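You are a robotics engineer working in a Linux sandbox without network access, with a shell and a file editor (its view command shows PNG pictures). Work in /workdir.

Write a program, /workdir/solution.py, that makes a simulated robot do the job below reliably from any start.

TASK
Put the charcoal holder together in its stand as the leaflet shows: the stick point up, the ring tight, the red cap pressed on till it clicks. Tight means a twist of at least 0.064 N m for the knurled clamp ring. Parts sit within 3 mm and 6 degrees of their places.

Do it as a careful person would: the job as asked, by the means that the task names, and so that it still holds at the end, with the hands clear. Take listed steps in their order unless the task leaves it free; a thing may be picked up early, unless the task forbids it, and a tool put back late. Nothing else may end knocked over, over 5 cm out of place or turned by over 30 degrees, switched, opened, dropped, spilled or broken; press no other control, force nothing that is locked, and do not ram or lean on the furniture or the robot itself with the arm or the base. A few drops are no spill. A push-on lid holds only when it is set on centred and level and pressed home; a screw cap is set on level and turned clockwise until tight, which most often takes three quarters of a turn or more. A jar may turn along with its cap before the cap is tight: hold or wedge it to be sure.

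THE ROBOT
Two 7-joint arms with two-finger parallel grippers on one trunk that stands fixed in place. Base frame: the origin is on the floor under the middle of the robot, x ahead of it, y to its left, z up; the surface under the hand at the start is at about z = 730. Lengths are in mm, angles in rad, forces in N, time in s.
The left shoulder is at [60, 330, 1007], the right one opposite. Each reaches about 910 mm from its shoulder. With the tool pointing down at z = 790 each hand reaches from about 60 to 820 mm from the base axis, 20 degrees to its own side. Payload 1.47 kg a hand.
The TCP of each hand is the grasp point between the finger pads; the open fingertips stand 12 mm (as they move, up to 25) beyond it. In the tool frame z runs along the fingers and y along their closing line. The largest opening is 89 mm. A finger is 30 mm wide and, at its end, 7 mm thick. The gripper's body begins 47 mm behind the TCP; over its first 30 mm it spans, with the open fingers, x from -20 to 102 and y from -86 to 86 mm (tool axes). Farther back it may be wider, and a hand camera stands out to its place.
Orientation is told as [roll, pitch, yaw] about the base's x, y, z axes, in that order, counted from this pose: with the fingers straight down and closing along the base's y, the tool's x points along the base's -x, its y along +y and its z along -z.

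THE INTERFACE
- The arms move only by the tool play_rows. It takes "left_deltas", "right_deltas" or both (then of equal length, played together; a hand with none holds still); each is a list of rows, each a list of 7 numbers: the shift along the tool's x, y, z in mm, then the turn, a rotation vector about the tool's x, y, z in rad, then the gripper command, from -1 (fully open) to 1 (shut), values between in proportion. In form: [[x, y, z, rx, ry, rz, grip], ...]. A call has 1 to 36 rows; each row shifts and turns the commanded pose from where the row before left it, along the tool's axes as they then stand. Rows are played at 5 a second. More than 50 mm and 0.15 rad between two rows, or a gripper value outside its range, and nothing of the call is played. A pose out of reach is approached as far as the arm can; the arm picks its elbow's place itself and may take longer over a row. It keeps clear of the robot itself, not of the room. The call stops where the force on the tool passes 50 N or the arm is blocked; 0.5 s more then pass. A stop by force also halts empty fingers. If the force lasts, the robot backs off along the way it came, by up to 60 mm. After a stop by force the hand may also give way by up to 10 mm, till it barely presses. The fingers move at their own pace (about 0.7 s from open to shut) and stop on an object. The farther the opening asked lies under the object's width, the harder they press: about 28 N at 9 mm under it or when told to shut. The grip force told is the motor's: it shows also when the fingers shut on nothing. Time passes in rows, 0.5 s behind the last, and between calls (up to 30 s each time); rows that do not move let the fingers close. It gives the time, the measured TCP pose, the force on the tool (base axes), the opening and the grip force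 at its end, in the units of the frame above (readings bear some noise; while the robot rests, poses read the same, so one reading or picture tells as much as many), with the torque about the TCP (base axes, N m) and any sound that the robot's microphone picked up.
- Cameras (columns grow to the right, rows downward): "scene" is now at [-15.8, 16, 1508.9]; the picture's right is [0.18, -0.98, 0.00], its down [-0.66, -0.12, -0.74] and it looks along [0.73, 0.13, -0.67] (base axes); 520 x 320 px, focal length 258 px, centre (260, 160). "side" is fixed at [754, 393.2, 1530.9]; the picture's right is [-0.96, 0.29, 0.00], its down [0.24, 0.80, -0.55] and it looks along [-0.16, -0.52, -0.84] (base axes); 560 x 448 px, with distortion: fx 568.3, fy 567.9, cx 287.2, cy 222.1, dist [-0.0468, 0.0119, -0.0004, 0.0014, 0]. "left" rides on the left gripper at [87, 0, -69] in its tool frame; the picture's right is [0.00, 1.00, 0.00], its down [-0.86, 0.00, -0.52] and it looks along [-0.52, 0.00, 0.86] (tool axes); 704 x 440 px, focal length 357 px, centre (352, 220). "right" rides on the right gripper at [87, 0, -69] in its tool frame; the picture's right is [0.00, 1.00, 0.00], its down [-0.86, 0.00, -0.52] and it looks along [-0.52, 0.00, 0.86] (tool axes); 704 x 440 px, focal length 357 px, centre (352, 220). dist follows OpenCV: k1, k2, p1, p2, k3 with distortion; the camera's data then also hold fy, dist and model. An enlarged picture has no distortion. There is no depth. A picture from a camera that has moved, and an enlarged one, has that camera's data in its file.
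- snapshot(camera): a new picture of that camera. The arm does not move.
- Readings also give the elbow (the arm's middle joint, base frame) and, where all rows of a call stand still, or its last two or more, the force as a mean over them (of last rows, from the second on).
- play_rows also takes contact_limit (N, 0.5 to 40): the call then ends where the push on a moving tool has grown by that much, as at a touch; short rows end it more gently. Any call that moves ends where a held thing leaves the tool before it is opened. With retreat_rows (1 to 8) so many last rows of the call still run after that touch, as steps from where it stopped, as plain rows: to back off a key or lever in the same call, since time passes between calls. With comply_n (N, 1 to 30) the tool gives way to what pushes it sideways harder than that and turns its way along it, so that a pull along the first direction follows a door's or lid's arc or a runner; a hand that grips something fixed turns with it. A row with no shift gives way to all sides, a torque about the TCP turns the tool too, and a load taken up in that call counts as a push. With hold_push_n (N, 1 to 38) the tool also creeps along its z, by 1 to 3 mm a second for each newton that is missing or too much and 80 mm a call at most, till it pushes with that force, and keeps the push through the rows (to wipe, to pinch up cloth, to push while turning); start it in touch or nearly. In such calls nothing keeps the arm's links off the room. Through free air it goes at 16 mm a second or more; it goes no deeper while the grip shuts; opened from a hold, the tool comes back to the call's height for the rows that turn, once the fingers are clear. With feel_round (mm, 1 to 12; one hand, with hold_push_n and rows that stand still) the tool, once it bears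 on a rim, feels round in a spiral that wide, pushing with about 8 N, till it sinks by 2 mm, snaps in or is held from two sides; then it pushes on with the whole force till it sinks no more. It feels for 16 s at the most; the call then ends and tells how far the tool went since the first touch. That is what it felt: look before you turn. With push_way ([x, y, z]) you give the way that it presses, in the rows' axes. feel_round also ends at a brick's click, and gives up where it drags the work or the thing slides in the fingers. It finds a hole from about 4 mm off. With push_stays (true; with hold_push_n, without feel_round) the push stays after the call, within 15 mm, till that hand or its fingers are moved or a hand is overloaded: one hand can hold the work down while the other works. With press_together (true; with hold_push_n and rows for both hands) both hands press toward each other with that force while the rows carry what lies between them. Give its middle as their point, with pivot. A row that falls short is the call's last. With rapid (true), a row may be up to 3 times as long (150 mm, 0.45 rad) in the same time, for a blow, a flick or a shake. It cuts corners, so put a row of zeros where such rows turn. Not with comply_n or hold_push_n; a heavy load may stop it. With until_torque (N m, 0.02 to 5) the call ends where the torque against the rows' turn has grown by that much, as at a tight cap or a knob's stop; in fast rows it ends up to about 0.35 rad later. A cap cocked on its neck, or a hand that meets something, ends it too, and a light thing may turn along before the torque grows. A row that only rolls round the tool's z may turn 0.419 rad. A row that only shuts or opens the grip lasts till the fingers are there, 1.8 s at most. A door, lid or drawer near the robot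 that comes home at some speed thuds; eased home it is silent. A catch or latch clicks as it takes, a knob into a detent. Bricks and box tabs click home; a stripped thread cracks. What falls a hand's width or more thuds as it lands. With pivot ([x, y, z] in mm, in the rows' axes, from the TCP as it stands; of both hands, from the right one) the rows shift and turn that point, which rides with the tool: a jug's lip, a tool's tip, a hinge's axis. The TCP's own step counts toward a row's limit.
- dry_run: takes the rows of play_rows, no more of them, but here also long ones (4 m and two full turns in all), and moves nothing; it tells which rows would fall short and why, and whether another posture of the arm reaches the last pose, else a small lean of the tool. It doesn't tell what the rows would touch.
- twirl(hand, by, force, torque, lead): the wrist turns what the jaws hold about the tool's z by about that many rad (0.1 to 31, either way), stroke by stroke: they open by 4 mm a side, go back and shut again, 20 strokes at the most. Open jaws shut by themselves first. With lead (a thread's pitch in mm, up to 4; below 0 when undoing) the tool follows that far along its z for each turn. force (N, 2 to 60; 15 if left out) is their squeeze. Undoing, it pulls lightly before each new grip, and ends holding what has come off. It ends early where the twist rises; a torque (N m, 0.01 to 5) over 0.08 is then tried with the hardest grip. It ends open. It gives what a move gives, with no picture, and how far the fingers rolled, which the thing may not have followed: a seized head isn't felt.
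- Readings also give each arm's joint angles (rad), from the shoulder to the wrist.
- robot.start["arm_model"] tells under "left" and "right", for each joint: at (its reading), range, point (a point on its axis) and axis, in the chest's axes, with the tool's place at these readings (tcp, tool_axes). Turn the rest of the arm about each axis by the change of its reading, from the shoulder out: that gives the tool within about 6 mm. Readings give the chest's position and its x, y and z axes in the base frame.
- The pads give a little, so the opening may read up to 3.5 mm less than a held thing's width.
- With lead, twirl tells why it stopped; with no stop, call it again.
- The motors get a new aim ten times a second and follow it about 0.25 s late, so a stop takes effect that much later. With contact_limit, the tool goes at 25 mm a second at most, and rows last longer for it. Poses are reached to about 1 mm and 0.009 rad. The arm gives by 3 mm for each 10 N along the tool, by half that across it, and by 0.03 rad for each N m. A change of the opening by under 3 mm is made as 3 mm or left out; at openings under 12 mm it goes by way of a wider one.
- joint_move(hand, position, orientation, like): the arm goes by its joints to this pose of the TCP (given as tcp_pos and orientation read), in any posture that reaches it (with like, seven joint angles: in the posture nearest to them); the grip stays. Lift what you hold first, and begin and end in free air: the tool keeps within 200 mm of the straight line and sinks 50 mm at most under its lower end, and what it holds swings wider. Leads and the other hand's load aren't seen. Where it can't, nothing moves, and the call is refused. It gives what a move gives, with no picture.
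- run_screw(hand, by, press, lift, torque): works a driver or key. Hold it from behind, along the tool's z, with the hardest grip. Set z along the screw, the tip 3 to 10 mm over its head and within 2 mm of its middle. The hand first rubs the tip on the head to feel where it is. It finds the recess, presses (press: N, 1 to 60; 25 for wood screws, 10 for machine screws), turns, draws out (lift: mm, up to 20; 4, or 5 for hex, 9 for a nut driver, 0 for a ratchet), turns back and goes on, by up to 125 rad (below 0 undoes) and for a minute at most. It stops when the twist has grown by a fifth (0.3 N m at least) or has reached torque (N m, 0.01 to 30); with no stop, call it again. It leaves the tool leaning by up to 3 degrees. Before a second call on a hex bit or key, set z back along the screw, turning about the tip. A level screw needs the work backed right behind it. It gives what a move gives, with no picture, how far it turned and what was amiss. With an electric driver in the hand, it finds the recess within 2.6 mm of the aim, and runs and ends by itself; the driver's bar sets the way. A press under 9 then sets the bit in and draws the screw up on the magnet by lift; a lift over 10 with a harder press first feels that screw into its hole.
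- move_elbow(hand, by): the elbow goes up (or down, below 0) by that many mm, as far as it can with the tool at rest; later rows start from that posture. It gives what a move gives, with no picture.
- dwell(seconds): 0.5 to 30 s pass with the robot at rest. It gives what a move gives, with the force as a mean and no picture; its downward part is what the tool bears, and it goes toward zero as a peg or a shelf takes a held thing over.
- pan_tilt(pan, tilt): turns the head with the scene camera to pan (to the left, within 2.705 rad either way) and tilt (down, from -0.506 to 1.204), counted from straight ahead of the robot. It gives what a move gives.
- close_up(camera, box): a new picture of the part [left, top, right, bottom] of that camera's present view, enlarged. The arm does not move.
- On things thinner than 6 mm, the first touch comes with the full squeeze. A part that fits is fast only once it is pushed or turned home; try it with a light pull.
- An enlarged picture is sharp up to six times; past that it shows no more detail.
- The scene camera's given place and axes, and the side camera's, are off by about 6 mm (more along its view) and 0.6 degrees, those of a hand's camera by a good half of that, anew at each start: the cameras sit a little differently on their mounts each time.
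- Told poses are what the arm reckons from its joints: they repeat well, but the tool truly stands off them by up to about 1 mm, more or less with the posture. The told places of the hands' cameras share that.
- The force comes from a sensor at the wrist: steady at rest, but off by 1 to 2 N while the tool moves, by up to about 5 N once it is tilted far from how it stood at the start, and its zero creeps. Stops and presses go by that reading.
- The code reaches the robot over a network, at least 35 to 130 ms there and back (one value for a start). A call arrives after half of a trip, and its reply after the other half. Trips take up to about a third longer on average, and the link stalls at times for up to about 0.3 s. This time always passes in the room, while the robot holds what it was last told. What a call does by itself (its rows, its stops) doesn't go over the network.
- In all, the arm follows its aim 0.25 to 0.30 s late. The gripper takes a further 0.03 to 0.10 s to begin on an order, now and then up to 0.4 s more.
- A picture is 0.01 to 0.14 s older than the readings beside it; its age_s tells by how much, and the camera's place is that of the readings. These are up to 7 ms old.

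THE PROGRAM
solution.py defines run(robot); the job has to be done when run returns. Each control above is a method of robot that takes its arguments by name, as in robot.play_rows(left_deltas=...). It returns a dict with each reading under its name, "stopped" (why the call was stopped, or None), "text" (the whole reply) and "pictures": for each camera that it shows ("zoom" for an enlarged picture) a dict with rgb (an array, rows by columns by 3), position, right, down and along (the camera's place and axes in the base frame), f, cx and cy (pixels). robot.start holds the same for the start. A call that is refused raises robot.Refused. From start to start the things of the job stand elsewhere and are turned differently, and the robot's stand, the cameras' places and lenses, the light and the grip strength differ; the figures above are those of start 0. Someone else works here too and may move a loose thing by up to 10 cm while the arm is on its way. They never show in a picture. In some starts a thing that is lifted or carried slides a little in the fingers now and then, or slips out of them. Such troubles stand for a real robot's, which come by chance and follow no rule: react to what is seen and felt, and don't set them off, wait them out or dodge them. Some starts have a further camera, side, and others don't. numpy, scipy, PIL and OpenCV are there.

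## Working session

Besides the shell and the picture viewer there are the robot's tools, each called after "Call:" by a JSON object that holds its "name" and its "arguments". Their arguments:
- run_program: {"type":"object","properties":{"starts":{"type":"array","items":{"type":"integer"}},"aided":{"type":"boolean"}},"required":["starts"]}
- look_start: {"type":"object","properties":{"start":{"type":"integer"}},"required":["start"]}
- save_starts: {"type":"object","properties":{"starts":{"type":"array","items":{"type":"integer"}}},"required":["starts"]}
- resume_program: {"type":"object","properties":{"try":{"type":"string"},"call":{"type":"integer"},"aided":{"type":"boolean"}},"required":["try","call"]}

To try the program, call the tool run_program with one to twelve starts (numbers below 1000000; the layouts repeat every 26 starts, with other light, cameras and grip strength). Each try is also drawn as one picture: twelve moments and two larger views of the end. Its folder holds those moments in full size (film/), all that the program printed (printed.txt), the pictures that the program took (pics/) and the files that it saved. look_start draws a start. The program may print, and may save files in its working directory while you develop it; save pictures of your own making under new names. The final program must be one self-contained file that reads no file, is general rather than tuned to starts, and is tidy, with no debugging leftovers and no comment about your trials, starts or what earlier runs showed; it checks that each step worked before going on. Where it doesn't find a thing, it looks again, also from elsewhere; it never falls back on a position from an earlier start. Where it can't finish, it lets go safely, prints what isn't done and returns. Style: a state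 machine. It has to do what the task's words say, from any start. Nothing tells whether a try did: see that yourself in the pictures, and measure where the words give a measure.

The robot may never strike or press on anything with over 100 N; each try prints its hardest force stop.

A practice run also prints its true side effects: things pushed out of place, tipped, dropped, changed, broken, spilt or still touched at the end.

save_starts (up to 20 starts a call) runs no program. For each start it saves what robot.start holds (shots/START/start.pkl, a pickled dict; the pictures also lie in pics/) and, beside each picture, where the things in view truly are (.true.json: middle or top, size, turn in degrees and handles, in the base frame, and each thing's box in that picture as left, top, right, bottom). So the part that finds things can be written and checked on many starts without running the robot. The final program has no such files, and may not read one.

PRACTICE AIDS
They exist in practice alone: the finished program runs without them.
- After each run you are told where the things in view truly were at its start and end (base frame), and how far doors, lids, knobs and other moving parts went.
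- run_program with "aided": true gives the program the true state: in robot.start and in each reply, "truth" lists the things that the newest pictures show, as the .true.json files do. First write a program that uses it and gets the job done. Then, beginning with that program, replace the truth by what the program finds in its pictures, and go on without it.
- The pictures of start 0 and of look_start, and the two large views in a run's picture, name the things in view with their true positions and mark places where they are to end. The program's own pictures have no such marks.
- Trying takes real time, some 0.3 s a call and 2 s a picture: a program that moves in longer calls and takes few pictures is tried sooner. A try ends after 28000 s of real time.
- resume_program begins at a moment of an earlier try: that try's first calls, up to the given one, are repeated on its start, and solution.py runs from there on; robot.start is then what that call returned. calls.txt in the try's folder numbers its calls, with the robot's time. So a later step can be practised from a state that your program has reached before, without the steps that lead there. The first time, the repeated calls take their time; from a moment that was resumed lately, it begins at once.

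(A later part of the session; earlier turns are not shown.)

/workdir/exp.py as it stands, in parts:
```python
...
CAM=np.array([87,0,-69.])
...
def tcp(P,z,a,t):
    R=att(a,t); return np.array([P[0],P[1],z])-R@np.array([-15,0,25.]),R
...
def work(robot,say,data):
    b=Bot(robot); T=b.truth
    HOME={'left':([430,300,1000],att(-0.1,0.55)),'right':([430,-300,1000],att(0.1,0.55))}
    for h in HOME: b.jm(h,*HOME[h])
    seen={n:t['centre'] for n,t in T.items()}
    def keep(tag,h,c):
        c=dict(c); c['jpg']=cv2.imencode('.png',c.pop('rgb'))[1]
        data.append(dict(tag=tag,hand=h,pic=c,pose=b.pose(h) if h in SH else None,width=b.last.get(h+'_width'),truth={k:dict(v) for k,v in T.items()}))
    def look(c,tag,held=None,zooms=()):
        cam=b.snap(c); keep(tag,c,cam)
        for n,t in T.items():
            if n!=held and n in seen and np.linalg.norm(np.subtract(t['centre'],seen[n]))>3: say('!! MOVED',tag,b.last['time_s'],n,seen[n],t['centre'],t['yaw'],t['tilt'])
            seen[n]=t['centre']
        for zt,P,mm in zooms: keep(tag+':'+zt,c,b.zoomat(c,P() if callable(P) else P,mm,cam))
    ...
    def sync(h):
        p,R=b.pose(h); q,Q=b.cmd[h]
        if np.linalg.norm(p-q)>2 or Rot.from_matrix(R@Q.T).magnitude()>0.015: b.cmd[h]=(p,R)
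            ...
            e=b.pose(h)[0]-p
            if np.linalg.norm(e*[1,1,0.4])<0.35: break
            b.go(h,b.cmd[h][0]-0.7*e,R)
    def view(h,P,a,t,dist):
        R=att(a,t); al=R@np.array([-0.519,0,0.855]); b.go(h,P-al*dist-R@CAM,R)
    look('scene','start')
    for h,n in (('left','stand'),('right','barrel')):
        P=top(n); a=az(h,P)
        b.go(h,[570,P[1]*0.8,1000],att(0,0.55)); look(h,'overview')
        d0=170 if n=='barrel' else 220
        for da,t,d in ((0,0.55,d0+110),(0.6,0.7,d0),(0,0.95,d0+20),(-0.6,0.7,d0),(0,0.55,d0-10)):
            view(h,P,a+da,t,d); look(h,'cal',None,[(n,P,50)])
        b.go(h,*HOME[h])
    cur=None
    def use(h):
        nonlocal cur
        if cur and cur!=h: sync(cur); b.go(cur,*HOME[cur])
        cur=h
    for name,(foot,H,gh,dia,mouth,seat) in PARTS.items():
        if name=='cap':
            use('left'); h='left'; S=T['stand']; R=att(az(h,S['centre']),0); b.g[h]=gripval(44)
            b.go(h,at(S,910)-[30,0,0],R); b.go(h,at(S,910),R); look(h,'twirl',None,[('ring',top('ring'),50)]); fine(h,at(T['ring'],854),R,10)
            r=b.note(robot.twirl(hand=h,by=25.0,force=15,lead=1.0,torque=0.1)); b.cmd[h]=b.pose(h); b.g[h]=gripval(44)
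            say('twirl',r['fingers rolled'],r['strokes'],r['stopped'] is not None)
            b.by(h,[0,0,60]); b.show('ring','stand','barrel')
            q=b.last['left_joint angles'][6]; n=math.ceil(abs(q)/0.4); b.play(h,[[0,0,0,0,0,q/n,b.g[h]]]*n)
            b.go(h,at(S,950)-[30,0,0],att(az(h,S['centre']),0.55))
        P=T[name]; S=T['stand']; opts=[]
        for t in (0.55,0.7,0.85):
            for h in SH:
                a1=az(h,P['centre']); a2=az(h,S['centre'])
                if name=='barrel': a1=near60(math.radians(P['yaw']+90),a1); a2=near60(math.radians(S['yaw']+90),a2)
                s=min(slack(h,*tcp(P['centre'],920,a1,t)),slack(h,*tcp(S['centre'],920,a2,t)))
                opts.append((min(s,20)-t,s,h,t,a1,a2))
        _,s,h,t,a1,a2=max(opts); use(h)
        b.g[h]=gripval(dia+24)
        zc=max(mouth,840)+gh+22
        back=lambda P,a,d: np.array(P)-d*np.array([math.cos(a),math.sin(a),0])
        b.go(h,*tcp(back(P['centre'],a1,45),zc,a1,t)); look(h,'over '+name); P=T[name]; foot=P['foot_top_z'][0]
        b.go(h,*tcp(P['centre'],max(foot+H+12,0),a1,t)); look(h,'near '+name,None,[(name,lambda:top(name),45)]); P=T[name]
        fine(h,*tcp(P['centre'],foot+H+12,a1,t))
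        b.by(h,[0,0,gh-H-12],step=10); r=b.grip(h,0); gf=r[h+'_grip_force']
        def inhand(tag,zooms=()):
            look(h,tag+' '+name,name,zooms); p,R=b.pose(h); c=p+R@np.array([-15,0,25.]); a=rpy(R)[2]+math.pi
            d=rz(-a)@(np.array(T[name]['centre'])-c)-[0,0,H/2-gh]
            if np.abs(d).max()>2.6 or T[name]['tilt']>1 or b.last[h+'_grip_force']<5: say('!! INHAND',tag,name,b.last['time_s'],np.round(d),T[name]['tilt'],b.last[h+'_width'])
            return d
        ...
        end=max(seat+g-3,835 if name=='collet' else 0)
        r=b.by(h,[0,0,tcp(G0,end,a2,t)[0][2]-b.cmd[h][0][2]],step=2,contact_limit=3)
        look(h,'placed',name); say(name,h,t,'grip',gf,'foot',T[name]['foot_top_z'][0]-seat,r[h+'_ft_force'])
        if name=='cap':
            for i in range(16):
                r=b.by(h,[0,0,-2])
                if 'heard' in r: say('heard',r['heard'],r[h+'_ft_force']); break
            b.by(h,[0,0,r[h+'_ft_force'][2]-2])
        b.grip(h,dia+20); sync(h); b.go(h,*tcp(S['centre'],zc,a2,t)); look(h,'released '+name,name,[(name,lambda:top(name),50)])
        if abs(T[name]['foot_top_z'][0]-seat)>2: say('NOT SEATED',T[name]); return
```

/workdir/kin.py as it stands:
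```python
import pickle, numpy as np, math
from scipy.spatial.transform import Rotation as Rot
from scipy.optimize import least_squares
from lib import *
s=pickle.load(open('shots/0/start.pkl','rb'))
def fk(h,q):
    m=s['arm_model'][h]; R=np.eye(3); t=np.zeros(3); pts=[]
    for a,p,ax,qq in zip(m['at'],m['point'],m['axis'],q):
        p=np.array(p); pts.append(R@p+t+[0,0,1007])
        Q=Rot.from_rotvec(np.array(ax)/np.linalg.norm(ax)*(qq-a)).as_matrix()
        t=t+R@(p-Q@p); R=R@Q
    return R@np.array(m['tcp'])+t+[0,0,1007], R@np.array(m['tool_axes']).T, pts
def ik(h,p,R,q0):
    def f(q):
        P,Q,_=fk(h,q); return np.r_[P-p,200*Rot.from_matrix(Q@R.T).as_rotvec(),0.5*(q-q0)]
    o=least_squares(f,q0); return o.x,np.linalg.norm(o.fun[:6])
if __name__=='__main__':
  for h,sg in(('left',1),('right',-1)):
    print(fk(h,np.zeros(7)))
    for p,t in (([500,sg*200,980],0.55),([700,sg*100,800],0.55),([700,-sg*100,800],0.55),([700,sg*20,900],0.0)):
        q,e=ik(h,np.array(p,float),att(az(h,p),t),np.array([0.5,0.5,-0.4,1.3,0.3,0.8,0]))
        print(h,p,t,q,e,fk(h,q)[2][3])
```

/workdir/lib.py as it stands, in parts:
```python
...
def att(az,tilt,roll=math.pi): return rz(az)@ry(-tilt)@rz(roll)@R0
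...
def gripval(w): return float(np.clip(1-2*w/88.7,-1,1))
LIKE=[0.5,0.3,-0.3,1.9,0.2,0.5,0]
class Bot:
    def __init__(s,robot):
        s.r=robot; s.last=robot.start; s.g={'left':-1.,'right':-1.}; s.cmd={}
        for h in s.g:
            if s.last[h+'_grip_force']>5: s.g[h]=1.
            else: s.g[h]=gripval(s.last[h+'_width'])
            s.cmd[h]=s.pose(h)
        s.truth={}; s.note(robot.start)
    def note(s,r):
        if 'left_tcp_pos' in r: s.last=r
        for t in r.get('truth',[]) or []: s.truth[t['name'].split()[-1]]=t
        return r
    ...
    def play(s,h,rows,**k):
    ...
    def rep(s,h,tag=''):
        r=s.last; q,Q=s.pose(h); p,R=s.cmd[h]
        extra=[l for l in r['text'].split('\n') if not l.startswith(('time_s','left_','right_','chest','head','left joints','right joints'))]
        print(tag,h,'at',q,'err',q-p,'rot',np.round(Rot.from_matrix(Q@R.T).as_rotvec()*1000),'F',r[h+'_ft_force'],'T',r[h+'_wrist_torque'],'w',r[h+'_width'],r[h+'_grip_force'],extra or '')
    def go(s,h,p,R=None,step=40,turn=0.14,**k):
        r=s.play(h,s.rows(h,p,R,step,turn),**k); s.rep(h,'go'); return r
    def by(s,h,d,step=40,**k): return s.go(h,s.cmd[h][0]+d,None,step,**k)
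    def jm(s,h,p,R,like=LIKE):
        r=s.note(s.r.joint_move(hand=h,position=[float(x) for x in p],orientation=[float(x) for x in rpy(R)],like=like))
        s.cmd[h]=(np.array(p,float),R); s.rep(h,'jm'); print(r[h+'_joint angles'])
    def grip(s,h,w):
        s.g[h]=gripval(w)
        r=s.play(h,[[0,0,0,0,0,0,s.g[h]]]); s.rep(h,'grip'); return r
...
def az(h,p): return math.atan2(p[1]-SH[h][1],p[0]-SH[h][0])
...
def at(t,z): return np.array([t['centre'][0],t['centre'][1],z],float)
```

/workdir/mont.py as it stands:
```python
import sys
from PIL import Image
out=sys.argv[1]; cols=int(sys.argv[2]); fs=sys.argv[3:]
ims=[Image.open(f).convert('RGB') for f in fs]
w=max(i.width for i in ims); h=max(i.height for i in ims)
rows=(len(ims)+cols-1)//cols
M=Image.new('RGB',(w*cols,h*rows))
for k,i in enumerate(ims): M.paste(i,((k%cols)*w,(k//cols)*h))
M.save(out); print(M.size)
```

Call:
{"name": "run_program", "arguments": {"starts": [5,7,8,9,10,11,12,26], "aided": true}}

```text
start 5: the program ran to its end; ended at 294 s after 216 calls; force stops 0; side effects: none; picture: runs/016_start5/film.png
truly, at the start (base frame, mm): iron holder stand middle [633.0, 162.0, 748.0], turned -81.0 degrees; walnut holder barrel middle [680.0, -90.0, 782.0], turned -90.0 degrees; brass collet middle [615.0, 5.0, 763.0], turned -90.0 degrees; thick charcoal stick middle [680.0, -25.0, 777.0], turned -90.0 degrees; knurled clamp ring middle [615.0, -65.0, 764.0], turned -90.0 degrees; red point cap middle [680.0, 35.0, 767.0], turned -90.0 degrees; holder parts board middle [655.0, -30.0, 746.0], turned -90.0 degrees
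truly, at the end (base frame, mm): iron holder stand middle [632.0, 162.0, 748.0], turned -83.0 degrees; walnut holder barrel middle [632.0, 162.0, 785.0], turned -25.0 degrees; brass collet middle [632.0, 162.0, 827.0], turned -87.0 degrees; thick charcoal stick middle [632.0, 162.0, 831.0], turned -83.0 degrees; knurled clamp ring middle [632.0, 162.0, 838.0], turned -75.0 degrees; red point cap middle [632.0, 162.0, 866.0], turned -83.0 degrees; holder parts board middle [655.0, -30.0, 746.0], turned -90.0 degrees; leaflet middle [889.0, 195.0, 863.0], turned -91.0 degrees
barrel left 0.55 grip 27.9 foot 4.0 [-1.7, -0.3, -0.7]
collet left 0.55 grip 27.6 foot 11.0 [-0.4, 0.1, -0.4]
stick left 0.55 grip 28.0 foot 2.0 [-0.4, 0.1, 0.7]
ring left 0.55 grip 28.0 foot 0.0 [-0.1, 0.5, 0.5]
twirl 18.134 8 True
!! MOVED over cap 254.6 ring [633.0, 162.0, 841.0] [632.0, 162.0, 838.0] -76.0 0
cap left 0.55 grip 28.0 foot 0.0 [0.1, 0.3, 0.7]
heard snap [-5.3, 2.2, 25.1]

start 7: the program ran to its end; ended at 112 s after 107 calls; force stops 0; side effects: none; picture: runs/016_start7/film.png
truly, at the start (base frame, mm): iron holder stand middle [678.0, 48.0, 748.0], turned -90.0 degrees; walnut holder barrel middle [730.0, -190.0, 782.0], turned -90.0 degrees; brass collet middle [665.0, -95.0, 763.0], turned -90.0 degrees; thick charcoal stick middle [730.0, -125.0, 777.0], turned -90.0 degrees; knurled clamp ring middle [665.0, -165.0, 764.0], turned -90.0 degrees; red point cap middle [730.0, -65.0, 767.0], turned -90.0 degrees; holder parts board middle [705.0, -130.0, 746.0], turned -90.0 degrees
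truly, at the end (base frame, mm): iron holder stand middle [678.0, 48.0, 748.0], turned -90.0 degrees; walnut holder barrel middle [671.0, -9.0, 777.0], turned -41.0 degrees; brass collet middle [665.0, -95.0, 763.0], turned -90.0 degrees; thick charcoal stick middle [730.0, -125.0, 777.0], turned -90.0 degrees; knurled clamp ring middle [665.0, -165.0, 764.0], turned -90.0 degrees; red point cap middle [730.0, -65.0, 767.0], turned -90.0 degrees; holder parts board middle [705.0, -130.0, 746.0], turned -90.0 degrees; leaflet middle [931.0, 29.0, 863.0], turned -95.0 degrees
  probe barrel 0 -74.7 [-0.15  0.26  0.  ]
  probe barrel 1 -54.0 [ 0.02  0.36 -0.3 ]
  probe barrel 2 -38.5 [-0.19  0.12  0.  ]
  probe barrel 3 -23.8 [-0.29  0.3  -0.2 ]
  probe barrel 4 -13.1 [-0.08  0.53 -0.1 ]
  probe barrel 5 -2.2 [-0.29  0.3   0.  ]
barrel right 0.55 grip 26.7 foot -5.0 [-0.4, 0.2, 0.0]
NOT SEATED {'name': 'walnut holder barrel', 'centre': [671.0, -9.0, 777.0], 'size': [20.0, 23.0, 94.0], 'yaw': -41.0, 'tilt': 0, 'foot_top_z': [730.0, 824.0]}

start 8: the program ran to its end; ended at 110 s after 113 calls; force stops 0; side effects: holder barrel is still touched; picture: runs/016_start8/film.png
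truly, at the start (base frame, mm): iron holder stand middle [690.0, 21.0, 748.0], turned -88.0 degrees; walnut holder barrel middle [730.0, -240.0, 782.0], turned -90.0 degrees; brass collet middle [665.0, -145.0, 763.0], turned -90.0 degrees; thick charcoal stick middle [730.0, -175.0, 777.0], turned -90.0 degrees; knurled clamp ring middle [665.0, -215.0, 764.0], turned -90.0 degrees; red point cap middle [730.0, -115.0, 767.0], turned -90.0 degrees; holder parts board middle [705.0, -180.0, 746.0], turned -90.0 degrees
truly, at the end (base frame, mm): iron holder stand middle [690.0, 21.0, 748.0], turned -88.0 degrees; walnut holder barrel middle [666.0, 3.0, 812.0], turned -88.0 degrees; brass collet middle [665.0, -145.0, 763.0], turned -90.0 degrees; thick charcoal stick middle [730.0, -175.0, 777.0], turned -90.0 degrees; knurled clamp ring middle [665.0, -215.0, 764.0], turned -90.0 degrees; red point cap middle [730.0, -115.0, 767.0], turned -90.0 degrees; holder parts board middle [705.0, -180.0, 746.0], turned -90.0 degrees; leaflet middle [945.0, -56.0, 863.0], turned -95.0 degrees
!! INHAND carried barrel 52.9 [ 1. -0. -3.] 0 20.1
  probe barrel 0 -58.7 [ 0.3  -0.01  0.2 ]
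  probe barrel 1 -36.8 [0.  0.1 0.2]
  probe barrel 2 -19.4 [0.11 0.3  0.3 ]
  probe barrel 3 -6.6 [ 0.   0.1 -0.1]
  probe barrel 4 1.7 [0.2  0.09 0.3 ]
  probe barrel 5 1.5 [ 0.19 -0.31  0.7 ]
  probe barrel 6 1.5 [0.  0.  0.6]
  probe barrel 7 1.5 [ 0.1 -0.1  0.5]
  probe barrel 8 1.6 [ 0.2  -0.11  0.9 ]
STUCK

start 9: the program ran to its end; ended at 61 s after 58 calls; force stops 0; side effects: none; picture: runs/016_start9/film.png
truly, at the start (base frame, mm): iron holder stand middle [705.0, 223.0, 748.0], turned -111.0 degrees; walnut holder barrel middle [730.0, -40.0, 782.0], turned -90.0 degrees; brass collet middle [665.0, 55.0, 763.0], turned -90.0 degrees; thick charcoal stick middle [730.0, 25.0, 777.0], turned -90.0 degrees; knurled clamp ring middle [665.0, -15.0, 764.0], turned -90.0 degrees; red point cap middle [730.0, 85.0, 767.0], turned -90.0 degrees; holder parts board middle [705.0, 20.0, 746.0], turned -90.0 degrees
truly, at the end (base frame, mm): iron holder stand middle [705.0, 223.0, 748.0], turned -111.0 degrees; walnut holder barrel middle [730.0, -40.0, 782.0], turned -90.0 degrees; brass collet middle [665.0, 55.0, 763.0], turned -90.0 degrees; thick charcoal stick middle [730.0, 25.0, 777.0], turned -90.0 degrees; knurled clamp ring middle [665.0, -15.0, 764.0], turned -90.0 degrees; red point cap middle [730.0, 85.0, 767.0], turned -90.0 degrees; holder parts board middle [705.0, 20.0, 746.0], turned -90.0 degrees; leaflet middle [942.0, 130.0, 863.0], turned -90.0 degrees
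!! INHAND gripped barrel 53.2 [100. -68. -75.] 0 0.0
LOST barrel 58.6 [658.4, 241.9, 937.9] [730.0, -40.0, 782.0] 0 None

start 10: the program ran to its end; ended at 57 s after 58 calls; force stops 0; side effects: none; picture: runs/016_start10/film.png
truly, at the start (base frame, mm): iron holder stand middle [700.0, 180.0, 748.0], turned -94.0 degrees; walnut holder barrel middle [730.0, -90.0, 782.0], turned -90.0 degrees; brass collet middle [665.0, 5.0, 763.0], turned -90.0 degrees; thick charcoal stick middle [730.0, -25.0, 777.0], turned -90.0 degrees; knurled clamp ring middle [665.0, -65.0, 764.0], turned -90.0 degrees; red point cap middle [730.0, 35.0, 767.0], turned -90.0 degrees
truly, at the end (base frame, mm): iron holder stand middle [700.0, 180.0, 748.0], turned -94.0 degrees; walnut holder barrel middle [730.0, -90.0, 782.0], turned -90.0 degrees; brass collet middle [665.0, 5.0, 763.0], turned -90.0 degrees; thick charcoal stick middle [730.0, -25.0, 777.0], turned -90.0 degrees; knurled clamp ring middle [665.0, -65.0, 764.0], turned -90.0 degrees; red point cap middle [730.0, 35.0, 767.0], turned -90.0 degrees; holder parts board middle [705.0, -30.0, 746.0], turned -90.0 degrees; leaflet middle [963.0, 159.0, 863.0], turned -89.0 degrees
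!! INHAND gripped barrel 50.8 [125.  -6. -74.] 0 0.0
LOST barrel 55.5 [649.7, 184.0, 938.9] [730.0, -90.0, 782.0] 0 None

start 11: the program ran to its end; ended at 100 s after 95 calls; force stops 0; side effects: none; picture: runs/016_start11/film.png
truly, at the start (base frame, mm): iron holder stand middle [695.0, 77.0, 748.0], turned -102.0 degrees; walnut holder barrel middle [730.0, -190.0, 782.0], turned -90.0 degrees; brass collet middle [665.0, -95.0, 763.0], turned -90.0 degrees; thick charcoal stick middle [730.0, -125.0, 777.0], turned -90.0 degrees; knurled clamp ring middle [665.0, -165.0, 764.0], turned -90.0 degrees; red point cap middle [730.0, -65.0, 767.0], turned -90.0 degrees; holder parts board middle [705.0, -130.0, 746.0], turned -90.0 degrees
truly, at the end (base frame, mm): iron holder stand middle [695.0, 77.0, 748.0], turned -102.0 degrees; walnut holder barrel middle [706.0, -20.0, 740.0], turned 92.0 degrees; brass collet middle [665.0, -95.0, 763.0], turned -90.0 degrees; thick charcoal stick middle [730.0, -125.0, 777.0], turned -90.0 degrees; knurled clamp ring middle [665.0, -165.0, 764.0], turned -90.0 degrees; red point cap middle [730.0, -65.0, 767.0], turned -90.0 degrees; holder parts board middle [705.0, -130.0, 746.0], turned -90.0 degrees; leaflet middle [938.0, 23.0, 863.0], turned -94.0 degrees
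  probe barrel 0 -55.3 [ 0.06 -0.22  0.1 ]
  probe barrel 1 -31.2 [ 0.13 -0.15  0.2 ]
  probe barrel 2 -12.7 [ 0.13 -0.29  0.2 ]
  probe barrel 3 0.9 [ 0.05 -0.36  0.3 ]
barrel right 0.55 grip 24.4 foot 16.0 [-0.1, -1.6, 0.7]
NOT SEATED {'name': 'walnut holder barrel', 'centre': [706.0, -20.0, 740.0], 'size': [20.0, 23.0, 94.0], 'yaw': 92.0, 'tilt': 90, 'foot_top_z': [725.0, 755.0]}

start 12: the program ran to its end; ended at 155 s after 149 calls; force stops 0; side effects: none; picture: runs/016_start12/film.png
truly, at the start (base frame, mm): iron holder stand middle [703.0, 107.0, 748.0], turned -96.0 degrees; walnut holder barrel middle [730.0, -140.0, 782.0], turned -90.0 degrees; brass collet middle [665.0, -45.0, 763.0], turned -90.0 degrees; thick charcoal stick middle [730.0, -75.0, 777.0], turned -90.0 degrees; knurled clamp ring middle [665.0, -115.0, 764.0], turned -90.0 degrees; red point cap middle [730.0, -15.0, 767.0], turned -90.0 degrees; holder parts board middle [705.0, -80.0, 746.0], turned -90.0 degrees
truly, at the end (base frame, mm): iron holder stand middle [703.0, 107.0, 748.0], turned -96.0 degrees; walnut holder barrel middle [703.0, 108.0, 785.0], turned -36.0 degrees; brass collet middle [703.0, 108.0, 827.0], turned -83.0 degrees; thick charcoal stick middle [703.0, 108.0, 831.0], turned -83.0 degrees; knurled clamp ring middle [665.0, -115.0, 764.0], turned -90.0 degrees; red point cap middle [730.0, -15.0, 767.0], turned -90.0 degrees; holder parts board middle [705.0, -80.0, 746.0], turned -90.0 degrees; leaflet middle [934.0, 87.0, 863.0], turned -93.0 degrees
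barrel right 0.55 grip 22.7 foot 0.0 [0.4, -0.1, 0.6]
collet left 0.55 grip 22.4 foot 10.0 [-0.8, 0.5, -0.1]
stick right 0.55 grip 23.2 foot 4.0 [0.0, 0.0, 1.0]
!! INHAND gripped ring 149.0 [ 48.  -6. -76.] 0 0.0
LOST ring 153.4 [655.3, 122.8, 928.6] [665.0, -115.0, 764.0] 0 None

start 26: the program ran to its end; ended at 90 s after 93 calls; force stops 0; side effects: none; picture: runs/016_start26/film.png
truly, at the start (base frame, mm): iron holder stand middle [701.0, 61.0, 748.0], turned -104.0 degrees; walnut holder barrel middle [730.0, -190.0, 782.0], turned -90.0 degrees; brass collet middle [665.0, -95.0, 763.0], turned -90.0 degrees; thick charcoal stick middle [730.0, -125.0, 777.0], turned -90.0 degrees; knurled clamp ring middle [665.0, -165.0, 764.0], turned -90.0 degrees; red point cap middle [730.0, -65.0, 767.0], turned -90.0 degrees; holder parts board middle [705.0, -130.0, 746.0], turned -90.0 degrees
truly, at the end (base frame, mm): iron holder stand middle [701.0, 61.0, 748.0], turned -104.0 degrees; walnut holder barrel middle [647.0, 29.0, 740.0], turned -145.0 degrees; brass collet middle [665.0, -95.0, 763.0], turned -90.0 degrees; thick charcoal stick middle [730.0, -125.0, 777.0], turned -90.0 degrees; knurled clamp ring middle [665.0, -165.0, 764.0], turned -90.0 degrees; red point cap middle [730.0, -65.0, 767.0], turned -90.0 degrees; holder parts board middle [705.0, -130.0, 746.0], turned -90.0 degrees; leaflet middle [955.0, -17.0, 863.0], turned -89.0 degrees
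  probe barrel 0 -55.1 [ 0.43  0.13 -0.3 ]
  probe barrel 1 -30.9 [ 0.22  0.63 -0.5 ]
  probe barrel 2 -13.0 [ 0.42 -0.01 -0.8 ]
  probe barrel 3 0.2 [ 0.5   0.34 -0.6 ]
barrel right 0.55 grip 23.9 foot 22.0 [0.2, -0.2, 0.2]
NOT SEATED {'name': 'walnut holder barrel', 'centre': [647.0, 29.0, 740.0], 'size': [20.0, 23.0, 94.0], 'yaw': -145.0, 'tilt': 90, 'foot_top_z': [730.0, 750.0]}
```

```bash
cd /workdir; ls runs/016_start7; for s in 7 10 12; do echo == $s; grep -n "\['" runs/016_start$s/log.txt | grep -v "changed by as much" | head -5 | cut -c1-420; done
```

```text
calls.txt
data.pkl
film
film.png
log.txt
pics
printed.txt
solution.py
== 7
30:go right at [675.7 -55.9 939.6] err [0. 0. 0.] rot [0. 0. 0.] F [0.0, -0.3, 0.2] T [0.05, 0.04, 0.02] w 19.9 27.1 ['right hand out of reach, approached as far as the arm can: row 6 (row 6: joint 7 at its end (1 is at the shoulder); short by 12.0 mm and 0.052 rad)']
31:go right at [675.6 -54.1 939.7] err [0. 0. 0.] rot [0. 0. 0.] F [-0.5, -0.1, 0.0] T [0.04, -0.01, -0.02] w 19.9 27.7 ['right hand out of reach, approached as far as the arm can: row 1 (row 1: joint 7 at its end (1 is at the shoulder); short by 33.0 mm and 0.105 rad)']
32:go right at [674.6 -50.4 936.6] err [0. 0. 0.] rot [0. 0. 0.] F [-0.4, -0.1, -0.3] T [0.06, -0.03, -0.01] w 19.9 26.6 ['right hand out of reach, approached as far as the arm can: row 1 (row 1: joint 7 at its end (1 is at the shoulder); short by 5.0 mm and 0.017 rad)']
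33:go right at [674.  -48.9 934.5] err [0. 0. 0.] rot [0. 0. 0.] F [-0.2, -0.2, -0.1] T [0.07, 0.0, 0.01] w 19.9 27.4 ['right hand out of reach, approached as far as the arm can: row 1 (row 1: joint 7 at its end (1 is at the shoulder); short by 28.0 mm and 0.087 rad)']
34:go right at [673.7 -46.4 931.9] err [0. 0. 0.] rot [0. 0. 0.] F [-0.6, -0.1, -0.2] T [0.06, -0.04, -0.02] w 19.9 26.6 ['right hand out of reach, approached as far as the arm can: row 1 (row 1: joint 7 at its end (1 is at the shoulder); short by 28.0 mm and 0.087 rad)']
== 10
19:go left at [655.3  15.1 950.4] err [0. 0. 0.] rot [0. 0. 0.] F [-0.3, 0.2, -0.1] T [-0.04, -0.04, 0.01] w 43.7 0.1 ['left hand out of reach, approached as far as the arm can: row 10 (row 10: the arm is stretched; short by 10.0 mm and 0.017 rad)']
20:go left at [655.5  14.1 948.5] err [0. 0. 0.] rot [0. 0. 0.] F [-0.2, 0.2, 0.3] T [-0.01, -0.01, 0.01] w 43.7 0.1 ['left hand out of reach, approached as far as the arm can: row 1 (row 1: the arm is stretched; short by 36.0 mm and 0.035 rad)']
21:go left at [655.6  13.1 947.5] err [0. 0. 0.] rot [0. 0. 0.] F [-0.7, 0.0, -0.2] T [-0.01, -0.1, 0.05] w 43.7 0.0 ['left hand out of reach, approached as far as the arm can: row 1 (row 1: the arm is stretched; short by 36.0 mm and 0.035 rad)']
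22:go left at [655.7  12.4 946.5] err [0. 0. 0.] rot [0. 0. 0.] F [-0.6, -0.3, -0.3] T [0.01, -0.09, 0.05] w 43.7 0.0 ['left hand out of reach, approached as far as the arm can: row 1 (row 1: the arm is stretched; short by 34.0 mm and 0.052 rad)']
23:go left at [655.5  12.1 946. ] err [0. 0. 0.] rot [0. 0. 0.] F [-0.4, -0.2, -0.1] T [0.01, -0.06, 0.04] w 43.7 0.0 ['left hand out of reach, approached as far as the arm can: row 1 (row 1: the arm is stretched; short by 34.0 mm and 0.052 rad)']
== 12
50:go left at [663.2 -44.1 851.6] err [0. 0. 0.] rot [0. 0. 0.] F [-0.5, 0.4, 0.1] T [-0.03, -0.04, 0.0] w 16.0 22.5 ['left hand out of reach, approached as far as the arm can: row 2 (row 2: the arm is stretched; short by 21.0 mm and 0.0 rad)']
83:go left at [620.9 -74.3 931. ] err [0. 0. 0.] rot [0. 0. 0.] F [-0.5, 0.1, 0.4] T [0.02, -0.03, 0.04] w 50.4 0.1 ['left hand out of reach, approached as far as the arm can: row 12 (row 12: the arm is stretched; short by 17.0 mm and 0.017 rad)']
84:go left at [623.8 -76.8 923.1] err [0. 0. 0.] rot [0. 0. 0.] F [-0.5, 0.9, 0.6] T [-0.08, -0.02, -0.04] w 50.4 0.1 ['left hand out of reach, approached as far as the arm can: row 1 (row 1: the arm is stretched; short by 21.0 mm and 0.0 rad)']
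85:go left at [624.7 -77.6 918. ] err [0. 0. 0.] rot [0. 0. 0.] F [-0.4, 0.5, 0.5] T [-0.03, -0.01, 0.0] w 50.4 0.0 ['left hand out of reach, approached as far as the arm can: row 1 (row 1: the arm is stretched; short by 34.0 mm and 0.0 rad)']
86:go left at [624.8 -78.6 913.7] err [0. 0. 0.] rot [0. 0. 0.] F [-0.5, 0.7, 0.4] T [-0.07, -0.03, -0.02] w 50.4 0.0 ['left hand out of reach, approached as far as the arm can: row 1 (row 1: the arm is stretched; short by 35.0 mm and 0.017 rad)']
```

```bash
cd /workdir; python3 - <<'E'
from kin import *
for h,p,a,t in (('left',[655.5,12.1,946],-1.047,0.55),('left',[624.8,-78.6,913.7],-0.63,0.55)):
    R=att(a,t); q,e=ik(h,np.array(p),R,np.array([0.5,0.5,-0.4,1.3,0.3,0.8,0])); print(q,e)
E
python3 mont.py tmp/a.png 3 runs/016_start12/film/11*.png runs/016_start10/film/1[01]*.png; ls runs/016_start12/film; grep -n jm -A1 runs/016_start12/log.txt | head -4 | cut -c1-100
```

```text
[ 0.42  0.44  0.    1.69  0.55  0.62 -1.01] 0.0036729916120901295
[ 0.79  0.51 -0.18  1.74  0.21  0.35 -0.15] 0.001797182594205249
(1920, 400)
00_0s.png
01_7s.png
02_25s.png
03_37s.png
04_53s.png
05_65s.png
06_83s.png
07_93s.png
08_111s.png
09_127s.png
10_149s.png
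11_155s.png
1:jm left at [ 430.5  300.3 1000.1] err [0.5 0.3 0.1] rot [ 0.  2. -3.] F [-0.3, 0.3, -0.1] T [-0.03
2-[0.077, -0.756, -0.002, 2.794, 0.026, 0.555, -0.047]
3:jm right at [ 429.9 -300.4 1000.4] err [-0.1 -0.4  0.4] rot [2. 0. 3.] F [-0.2, -0.3, 0.0] T [0.03
4-[0.082, -0.757, -0.007, 2.796, 0.019, 0.553, -0.04]
```

View /workdir/tmp/a.png

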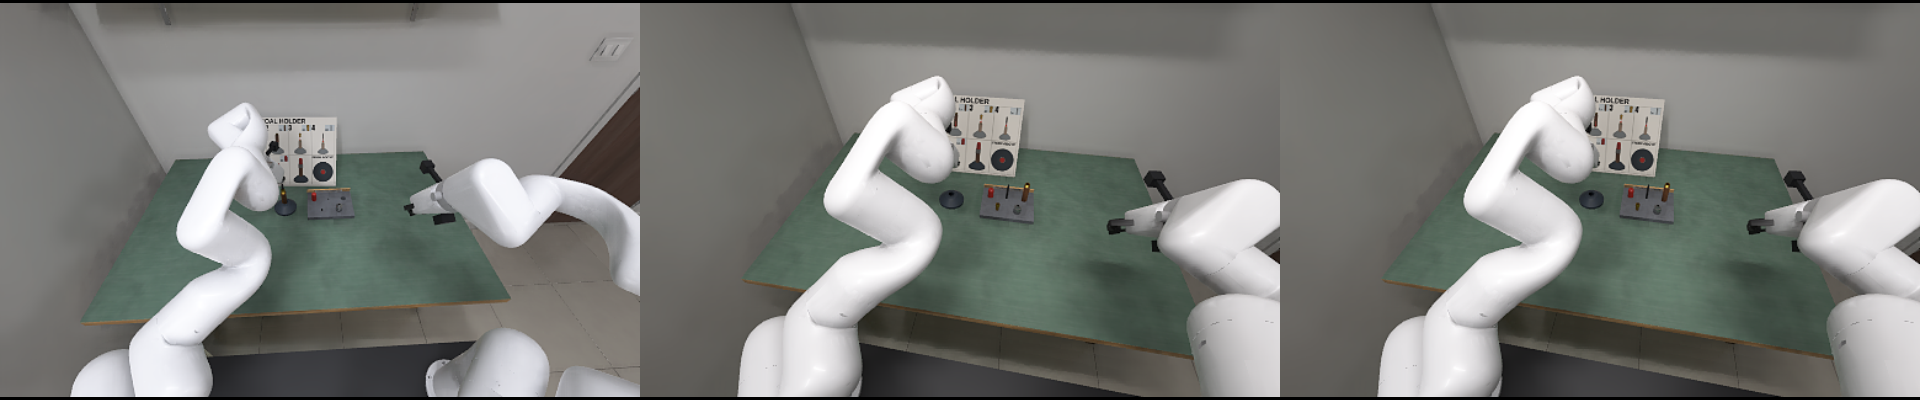

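```bash
cd /workdir; cat >> lib.py <<'E'
class Kin:
    def __init__(s,start,h):
        m=start['arm_model'][h]; s.h=h
        s.at=np.array(m['at']); s.rng=np.array(m['range']); s.pt=np.array(m['point']); ax=np.array(m['axis']); s.ax=ax/np.linalg.norm(ax,axis=1)[:,None]
        s.tcp=np.array(m['tcp']); s.axes=np.array(m['tool_axes']).T; s.chest=np.array(start['chest position'])
    def fk(s,q):
        Qs=Rot.from_rotvec(s.ax*(q-s.at)[:,None]).as_matrix(); R=np.eye(3); t=s.chest.copy(); P=[];A=[]
        for p,a,Q in zip(s.pt,s.ax,Qs):
            P.append(R@p+t); A.append(R@a); t=t+R@(p-Q@p); R=R@Q
        p=R@s.tcp+t; A=np.array(A)
        return p,R@s.axes,np.vstack([np.cross(A,p-np.array(P)).T,200*A.T])
    def ik(s,p,R):
        a=az(s.h,p)*(1 if s.h=='right' else -1)
        q0=np.array([a,0.5,0,1.7,0,0.6,0]); q=q0.copy(); w=np.array([1,1,0.6,1,0.6,1,1.])
        for i in range(60):
            P,Q,J=s.fk(q); e=np.r_[p-P,200*Rot.from_matrix(R@Q.T).as_rotvec()]
            if i>15 and np.linalg.norm(e)<0.05: break
            Jw=J*w; Ji=w[:,None]*(Jw.T@np.linalg.inv(Jw@Jw.T+25*np.eye(6)))
            back=(q0-q)*np.array([0,0,1,0,1,0,0])*(0.3 if i<15 else 0)
            d=Ji@(e-J@back)+back
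            q=np.clip(q+d*min(1,0.3/max(1e-9,np.abs(d).max())),s.rng[:,0]+0.15,s.rng[:,1]-0.15)
        return q if np.linalg.norm(e)<1 else None
E
python3 - <<'E'
import re
s=open('lib.py').read()
s=s.replace("'w',r[h+'_width'],r[h+'_grip_force'],extra or '')","'w',r[h+'_width'],r[h+'_grip_force'],'q',np.array(r[h+'_joint angles']),r['time_s'],extra or '')")
s=s.replace("        s.truth={}; s.note(robot.start)\n","        s.truth={}; s.note(robot.start)\n        if 'arm_model' in robot.start: s.kin={h:Kin(robot.start,h) for h in s.g}\n")
s=s.replace("    def grip(s,h,w):","    def travel(s,h,p,R):\n        q=s.kin[h].ik(np.array(p,float),R); print('ik',q)\n        s.jm(h,p,R,[float(x) for x in q] if q is not None else LIKE)\n    def grip(s,h,w):")
s=s.replace("s.rep(h,'jm'); print(r[h+'_joint angles'])","s.rep(h,'jm')")
open('lib.py','w').write(s)
s=open('exp.py').read()
s=s.replace("HOME={'left':([430,300,1000],att(-0.1,0.55)),'right':([430,-300,1000],att(0.1,0.55))}","HOME={'left':([600,440,1000],att(0.2,0.45)),'right':([600,-440,1000],att(-0.2,0.45))}")
s=s.replace("for h in HOME: b.jm(h,*HOME[h])","for h in HOME: b.travel(h,*HOME[h])")
s=s.replace("b.go(h,P-al*dist-R@CAM,R)","b.travel(h,P-al*dist-R@CAM,R)")
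s=s.replace("b.go(h,[570,P[1]*0.8,1000],att(0,0.55))","b.travel(h,[570,P[1]*0.8,1000],att(0,0.55))")
s=s.replace("(0.6,0.7,d0),(0,0.95,d0+20),(-0.6,0.7,d0)","(0.6,0.6,d0),(0,0.85,d0+20),(-0.6,0.6,d0)")
s=s.replace("b.go(h,*HOME[h])","b.travel(h,*HOME[h])").replace("sync(cur); b.go(cur,*HOME[cur])","b.travel(cur,*HOME[cur])")
s=s.replace("b.g[h]=gripval(dia+24)","b.grip(h,dia+24)")
s=s.replace("b.go(h,*tcp(back(P['centre'],a1,45),zc,a1,t)); look","b.travel(h,*tcp(back(P['centre'],a1,45),max(zc,900),a1,t)); look")
s=s.replace("b.go(h,at(S,910)-[30,0,0],R); b.go(h,at(S,910),R)","b.travel(h,at(S,930)-[40,0,0],R); b.go(h,at(S,910),R)")
s=s.replace("            q=b.last['left_joint angles'][6]; n=math.ceil(abs(q)/0.4); b.play(h,[[0,0,0,0,0,q/n,b.g[h]]]*n)\n            b.go(h,at(S,950)-[30,0,0],att(az(h,S['centre']),0.55))","            b.by(h,[-40,0,15]); b.travel(h,at(S,950)-[60,0,0],att(az(h,S['centre']),0.55))")
s=s.replace("b.go(h,*tcp(S['centre'],zc,a2,t)); look(h,'released","b.go(h,*tcp(S['centre'],max(zc,900),a2,t)); look(h,'released")
open('exp.py','w').write(s)
E
cat lib.py exp.py > solution.py; python3 - <<'E'
from lib import *
s=pickle.load(open('shots/0/start.pkl','rb'))
import time
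for h,sg in(('left',1),('right',-1)):
    k=Kin(s,h)
    for p,a,t in (([600,440,1000],0.2,0.45),([730,-90,950],-1.05,0.55),([730,-90,950],0,0.55),([700,20,910],-0.45,0),([570,100,1000],0,0.55),([560,100,800],-0.4,0.55)):
        p=np.array(p,float)*[1,sg,1]; t0=time.time(); print(h,p,a,k.ik(p,att(a*sg,t)),round(time.time()-t0,3))
E
```

```text
left [ 600.  440. 1000.] 0.2 [-0.2  -0.03 -0.    2.15  0.    0.57 -0.  ] 0.015
left [730. -90. 950.] -1.05 [ 0.4   0.9   0.19  0.96  0.19  0.83 -0.66] 0.003
left [730. -90. 950.] 0 [ 0.73  0.93 -0.21  0.91 -0.2   0.88  0.74] 0.003
left [700.  20. 910.] -0.45 None 0.011
left [ 570.  100. 1000.] 0 [ 0.48 -0.01  0.    2.15 -0.47  0.56  0.82] 0.003
left [560. 100. 800.] -0.4 [ 0.5   0.38 -0.06  2.38  0.01 -0.17  0.04] 0.003
right [ 600. -440. 1000.] 0.2 [-0.2  -0.03 -0.    2.15  0.    0.57 -0.  ] 0.003
right [730.  90. 950.] -1.05 [ 0.4   0.9   0.19  0.96  0.19  0.83 -0.66] 0.003
right [730.  90. 950.] 0 [ 0.73  0.93 -0.21  0.91 -0.2   0.88  0.74] 0.003
right [700. -20. 910.] -0.45 None 0.011
right [ 570. -100. 1000.] 0 [ 0.48 -0.01  0.    2.15 -0.47  0.56  0.82] 0.003
right [ 560. -100.  800.] -0.4 [ 0.5   0.38 -0.06  2.38  0.01 -0.17  0.04] 0.003
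```

Call:
{"name": "run_program", "arguments": {"starts": [7,8,9,10,11,12], "aided": true}}

```text
start 7: the program ran to its end; ended at 61 s after 59 calls; force stops 0; side effects: none; picture: runs/017_start7/film.png
truly, at the start (base frame, mm): iron holder stand middle [678.0, 48.0, 748.0], turned -90.0 degrees; walnut holder barrel middle [730.0, -190.0, 782.0], turned -90.0 degrees; brass collet middle [665.0, -95.0, 763.0], turned -90.0 degrees; thick charcoal stick middle [730.0, -125.0, 777.0], turned -90.0 degrees; knurled clamp ring middle [665.0, -165.0, 764.0], turned -90.0 degrees; red point cap middle [730.0, -65.0, 767.0], turned -90.0 degrees; holder parts board middle [705.0, -130.0, 746.0], turned -90.0 degrees
truly, at the end (base frame, mm): iron holder stand middle [678.0, 48.0, 748.0], turned -90.0 degrees; walnut holder barrel middle [610.0, -9.0, 740.0], turned -108.0 degrees; brass collet middle [665.0, -95.0, 763.0], turned -90.0 degrees; thick charcoal stick middle [730.0, -125.0, 777.0], turned -90.0 degrees; knurled clamp ring middle [665.0, -165.0, 764.0], turned -90.0 degrees; red point cap middle [730.0, -65.0, 767.0], turned -90.0 degrees; holder parts board middle [705.0, -130.0, 746.0], turned -90.0 degrees; leaflet middle [931.0, 29.0, 863.0], turned -95.0 degrees
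LOST barrel 59.0 [653.0, 4.2, 940.9] [610.0, -9.0, 740.0] 90 thud

start 8: the program ran to its end; ended at 259 s after 204 calls; force stops 0; side effects: none; picture: runs/017_start8/film.png
truly, at the start (base frame, mm): iron holder stand middle [690.0, 21.0, 748.0], turned -88.0 degrees; walnut holder barrel middle [730.0, -240.0, 782.0], turned -90.0 degrees; brass collet middle [665.0, -145.0, 763.0], turned -90.0 degrees; thick charcoal stick middle [730.0, -175.0, 777.0], turned -90.0 degrees; knurled clamp ring middle [665.0, -215.0, 764.0], turned -90.0 degrees; red point cap middle [730.0, -115.0, 767.0], turned -90.0 degrees; holder parts board middle [705.0, -180.0, 746.0], turned -90.0 degrees
truly, at the end (base frame, mm): iron holder stand middle [690.0, 21.0, 748.0], turned -88.0 degrees; walnut holder barrel middle [690.0, 21.0, 785.0], turned -88.0 degrees; brass collet middle [690.0, 21.0, 827.0], turned -88.0 degrees; thick charcoal stick middle [690.0, 21.0, 831.0], turned -61.0 degrees; knurled clamp ring middle [690.0, 21.0, 838.0], turned -56.0 degrees; red point cap middle [690.0, 21.0, 866.0], turned -79.0 degrees; holder parts board middle [705.0, -180.0, 746.0], turned -90.0 degrees; leaflet middle [945.0, -56.0, 863.0], turned -95.0 degrees
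!! INHAND carried barrel 53.5 [-0.  3. -1.] 0 20.1
barrel right 0.55 grip 27.6 foot 13.0 [0.2, 1.8, -0.4]
collet right 0.55 grip 27.5 foot 11.0 [0.3, 0.1, 0.1]
stick right 0.55 grip 28.0 foot 5.0 [0.2, 0.1, 1.0]
ring right 0.55 grip 28.1 foot 0.0 [-0.1, -0.1, 0.6]
twirl 18.675 7 False
cap right 0.55 grip 27.4 foot 0.0 [-0.1, 0.0, 1.0]
heard snap [-2.7, -1.6, 14.8]

start 9: the program ran to its end; ended at 298 s after 223 calls; force stops 0; side effects: none; picture: runs/017_start9/film.png
truly, at the start (base frame, mm): iron holder stand middle [705.0, 223.0, 748.0], turned -111.0 degrees; walnut holder barrel middle [730.0, -40.0, 782.0], turned -90.0 degrees; brass collet middle [665.0, 55.0, 763.0], turned -90.0 degrees; thick charcoal stick middle [730.0, 25.0, 777.0], turned -90.0 degrees; knurled clamp ring middle [665.0, -15.0, 764.0], turned -90.0 degrees; red point cap middle [730.0, 85.0, 767.0], turned -90.0 degrees; holder parts board middle [705.0, 20.0, 746.0], turned -90.0 degrees
truly, at the end (base frame, mm): iron holder stand middle [705.0, 223.0, 748.0], turned -111.0 degrees; walnut holder barrel middle [705.0, 223.0, 785.0], turned -111.0 degrees; brass collet middle [705.0, 222.0, 827.0], turned -73.0 degrees; thick charcoal stick middle [705.0, 223.0, 831.0], turned -72.0 degrees; knurled clamp ring middle [705.0, 223.0, 838.0], turned -55.0 degrees; red point cap middle [705.0, 223.0, 866.0], turned -79.0 degrees; leaflet middle [942.0, 130.0, 863.0], turned -90.0 degrees; holder parts board middle [705.0, 20.0, 746.0], turned -90.0 degrees
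  probe barrel 0 1.2 [ 0.13 -0.06 -0.3 ]
  probe barrel 1 0.8 [-0.47 -0.18 -0.5 ]
  probe barrel 2 -0.3 [ 0.13 -0.06  0.1 ]
  probe barrel 3 -0.5 [-0.22  0.02 -0.1 ]
barrel left 0.55 grip 27.2 foot 0.0 [-0.1, 0.0, 0.3]
!! INHAND carried collet 102.3 [ 0. -1. -0.] 2 15.7
collet left 0.55 grip 27.7 foot 10.0 [-0.1, -0.2, -0.4]
stick left 0.55 grip 28.1 foot 5.0 [-0.2, -0.1, 0.5]
ring left 0.55 grip 27.7 foot 0.0 [0.1, 0.0, 0.0]
twirl 18.675 7 False
!! MOVED over cap 258.7 ring [706.0, 223.0, 841.0] [705.0, 223.0, 838.0] -58.0 0
cap left 0.55 grip 28.2 foot 0.0 [-0.4, 0.3, 0.1]
heard snap [-5.7, 1.3, 24.6]

start 10: the program ran to its end; ended at 280 s after 214 calls; force stops 0; side effects: none; picture: runs/017_start10/film.png
truly, at the start (base frame, mm): iron holder stand middle [700.0, 180.0, 748.0], turned -94.0 degrees; walnut holder barrel middle [730.0, -90.0, 782.0], turned -90.0 degrees; brass collet middle [665.0, 5.0, 763.0], turned -90.0 degrees; thick charcoal stick middle [730.0, -25.0, 777.0], turned -90.0 degrees; knurled clamp ring middle [665.0, -65.0, 764.0], turned -90.0 degrees; red point cap middle [730.0, 35.0, 767.0], turned -90.0 degrees
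truly, at the end (base frame, mm): iron holder stand middle [700.0, 180.0, 748.0], turned -94.0 degrees; walnut holder barrel middle [700.0, 180.0, 785.0], turned -34.0 degrees; brass collet middle [699.0, 180.0, 827.0], turned -81.0 degrees; thick charcoal stick middle [699.0, 180.0, 831.0], turned -72.0 degrees; knurled clamp ring middle [700.0, 180.0, 838.0], turned -55.0 degrees; red point cap middle [700.0, 180.0, 866.0], turned -80.0 degrees; leaflet middle [963.0, 159.0, 863.0], turned -89.0 degrees; holder parts board middle [705.0, -30.0, 746.0], turned -90.0 degrees
  probe barrel 0 2.2 [-0.69 -0.15 -0.3 ]
  probe barrel 1 -0.0 [-0.81  0.14  0.  ]
barrel left 0.55 grip 27.3 foot 0.0 [-0.6, 0.2, 0.2]
collet left 0.55 grip 28.4 foot 11.0 [-0.3, -0.3, -0.3]
stick left 0.55 grip 28.1 foot 5.0 [-0.1, 0.0, -0.1]
ring left 0.55 grip 27.8 foot 0.0 [-0.3, 0.2, 0.3]
twirl 18.675 7 False
cap left 0.55 grip 28.3 foot 0.0 [-0.7, 0.2, 0.8]
heard snap [-6.3, 1.9, 25.5]

start 11: the program ran to its end; ended at 314 s after 235 calls; force stops 0; side effects: none; picture: runs/017_start11/film.png
truly, at the start (base frame, mm): iron holder stand middle [695.0, 77.0, 748.0], turned -102.0 degrees; walnut holder barrel middle [730.0, -190.0, 782.0], turned -90.0 degrees; brass collet middle [665.0, -95.0, 763.0], turned -90.0 degrees; thick charcoal stick middle [730.0, -125.0, 777.0], turned -90.0 degrees; knurled clamp ring middle [665.0, -165.0, 764.0], turned -90.0 degrees; red point cap middle [730.0, -65.0, 767.0], turned -90.0 degrees; holder parts board middle [705.0, -130.0, 746.0], turned -90.0 degrees
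truly, at the end (base frame, mm): iron holder stand middle [695.0, 77.0, 748.0], turned -102.0 degrees; walnut holder barrel middle [695.0, 76.0, 785.0], turned -42.0 degrees; brass collet middle [695.0, 77.0, 827.0], turned -63.0 degrees; thick charcoal stick middle [695.0, 77.0, 831.0], turned -90.0 degrees; knurled clamp ring middle [695.0, 76.0, 838.0], turned -56.0 degrees; red point cap middle [695.0, 76.0, 866.0], turned -79.0 degrees; leaflet middle [938.0, 23.0, 863.0], turned -94.0 degrees; holder parts board middle [704.0, -130.0, 746.0], turned -90.0 degrees
  probe barrel 0 1.2 [-0.22 -0.2   0.3 ]
  probe barrel 1 -0.4 [ 0.48 -0.24  0.6 ]
barrel right 0.55 grip 23.9 foot 0.0 [1.5, 0.5, 1.3]
!! INHAND gripped collet 98.0 [-0. -2. -0.] 3 16.0
!! INHAND carried collet 103.3 [-0. -2.  0.] 2 16.0
collet left 0.55 grip 23.8 foot 11.0 [0.0, 0.2, -0.2]
stick right 0.55 grip 23.8 foot 5.0 [-0.1, 0.0, 1.3]
ring right 0.55 grip 23.7 foot 0.0 [0.6, 0.4, 1.3]
twirl 18.675 7 False
!! MOVED over cap 275.4 ring [695.0, 76.0, 841.0] [695.0, 77.0, 838.0] -59.0 0
cap right 0.55 grip 24.2 foot 0.0 [0.3, -0.3, 1.8]
heard snap [-2.3, -1.4, 18.6]

start 12: the program ran to its end; ended at 274 s after 214 calls; force stops 0; side effects: none; picture: runs/017_start12/film.png
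truly, at the start (base frame, mm): iron holder stand middle [703.0, 107.0, 748.0], turned -96.0 degrees; walnut holder barrel middle [730.0, -140.0, 782.0], turned -90.0 degrees; brass collet middle [665.0, -45.0, 763.0], turned -90.0 degrees; thick charcoal stick middle [730.0, -75.0, 777.0], turned -90.0 degrees; knurled clamp ring middle [665.0, -115.0, 764.0], turned -90.0 degrees; red point cap middle [730.0, -15.0, 767.0], turned -90.0 degrees; holder parts board middle [705.0, -80.0, 746.0], turned -90.0 degrees
truly, at the end (base frame, mm): iron holder stand middle [703.0, 107.0, 748.0], turned -96.0 degrees; walnut holder barrel middle [703.0, 107.0, 785.0], turned -36.0 degrees; brass collet middle [703.0, 107.0, 827.0], turned -82.0 degrees; thick charcoal stick middle [703.0, 108.0, 831.0], turned -86.0 degrees; knurled clamp ring middle [703.0, 107.0, 838.0], turned -56.0 degrees; red point cap middle [703.0, 107.0, 866.0], turned -83.0 degrees; leaflet middle [934.0, 87.0, 863.0], turned -93.0 degrees; holder parts board middle [705.0, -80.0, 746.0], turned -90.0 degrees
barrel right 0.55 grip 22.9 foot 0.0 [0.4, 0.2, 0.8]
collet left 0.55 grip 23.0 foot 12.0 [-0.9, 0.3, -0.2]
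stick right 0.55 grip 23.4 foot 4.0 [-0.1, -0.2, 0.7]
ring left 0.55 grip 22.3 foot 0.0 [-0.5, 0.7, 0.6]
twirl 18.675 7 False
!! MOVED over cap 241.4 ring [704.0, 108.0, 841.0] [703.0, 107.0, 838.0] -59.0 0
cap left 0.55 grip 23.1 foot 0.0 [-0.5, 1.1, 1.0]
heard snap [-4.1, 2.6, 21.2]
```

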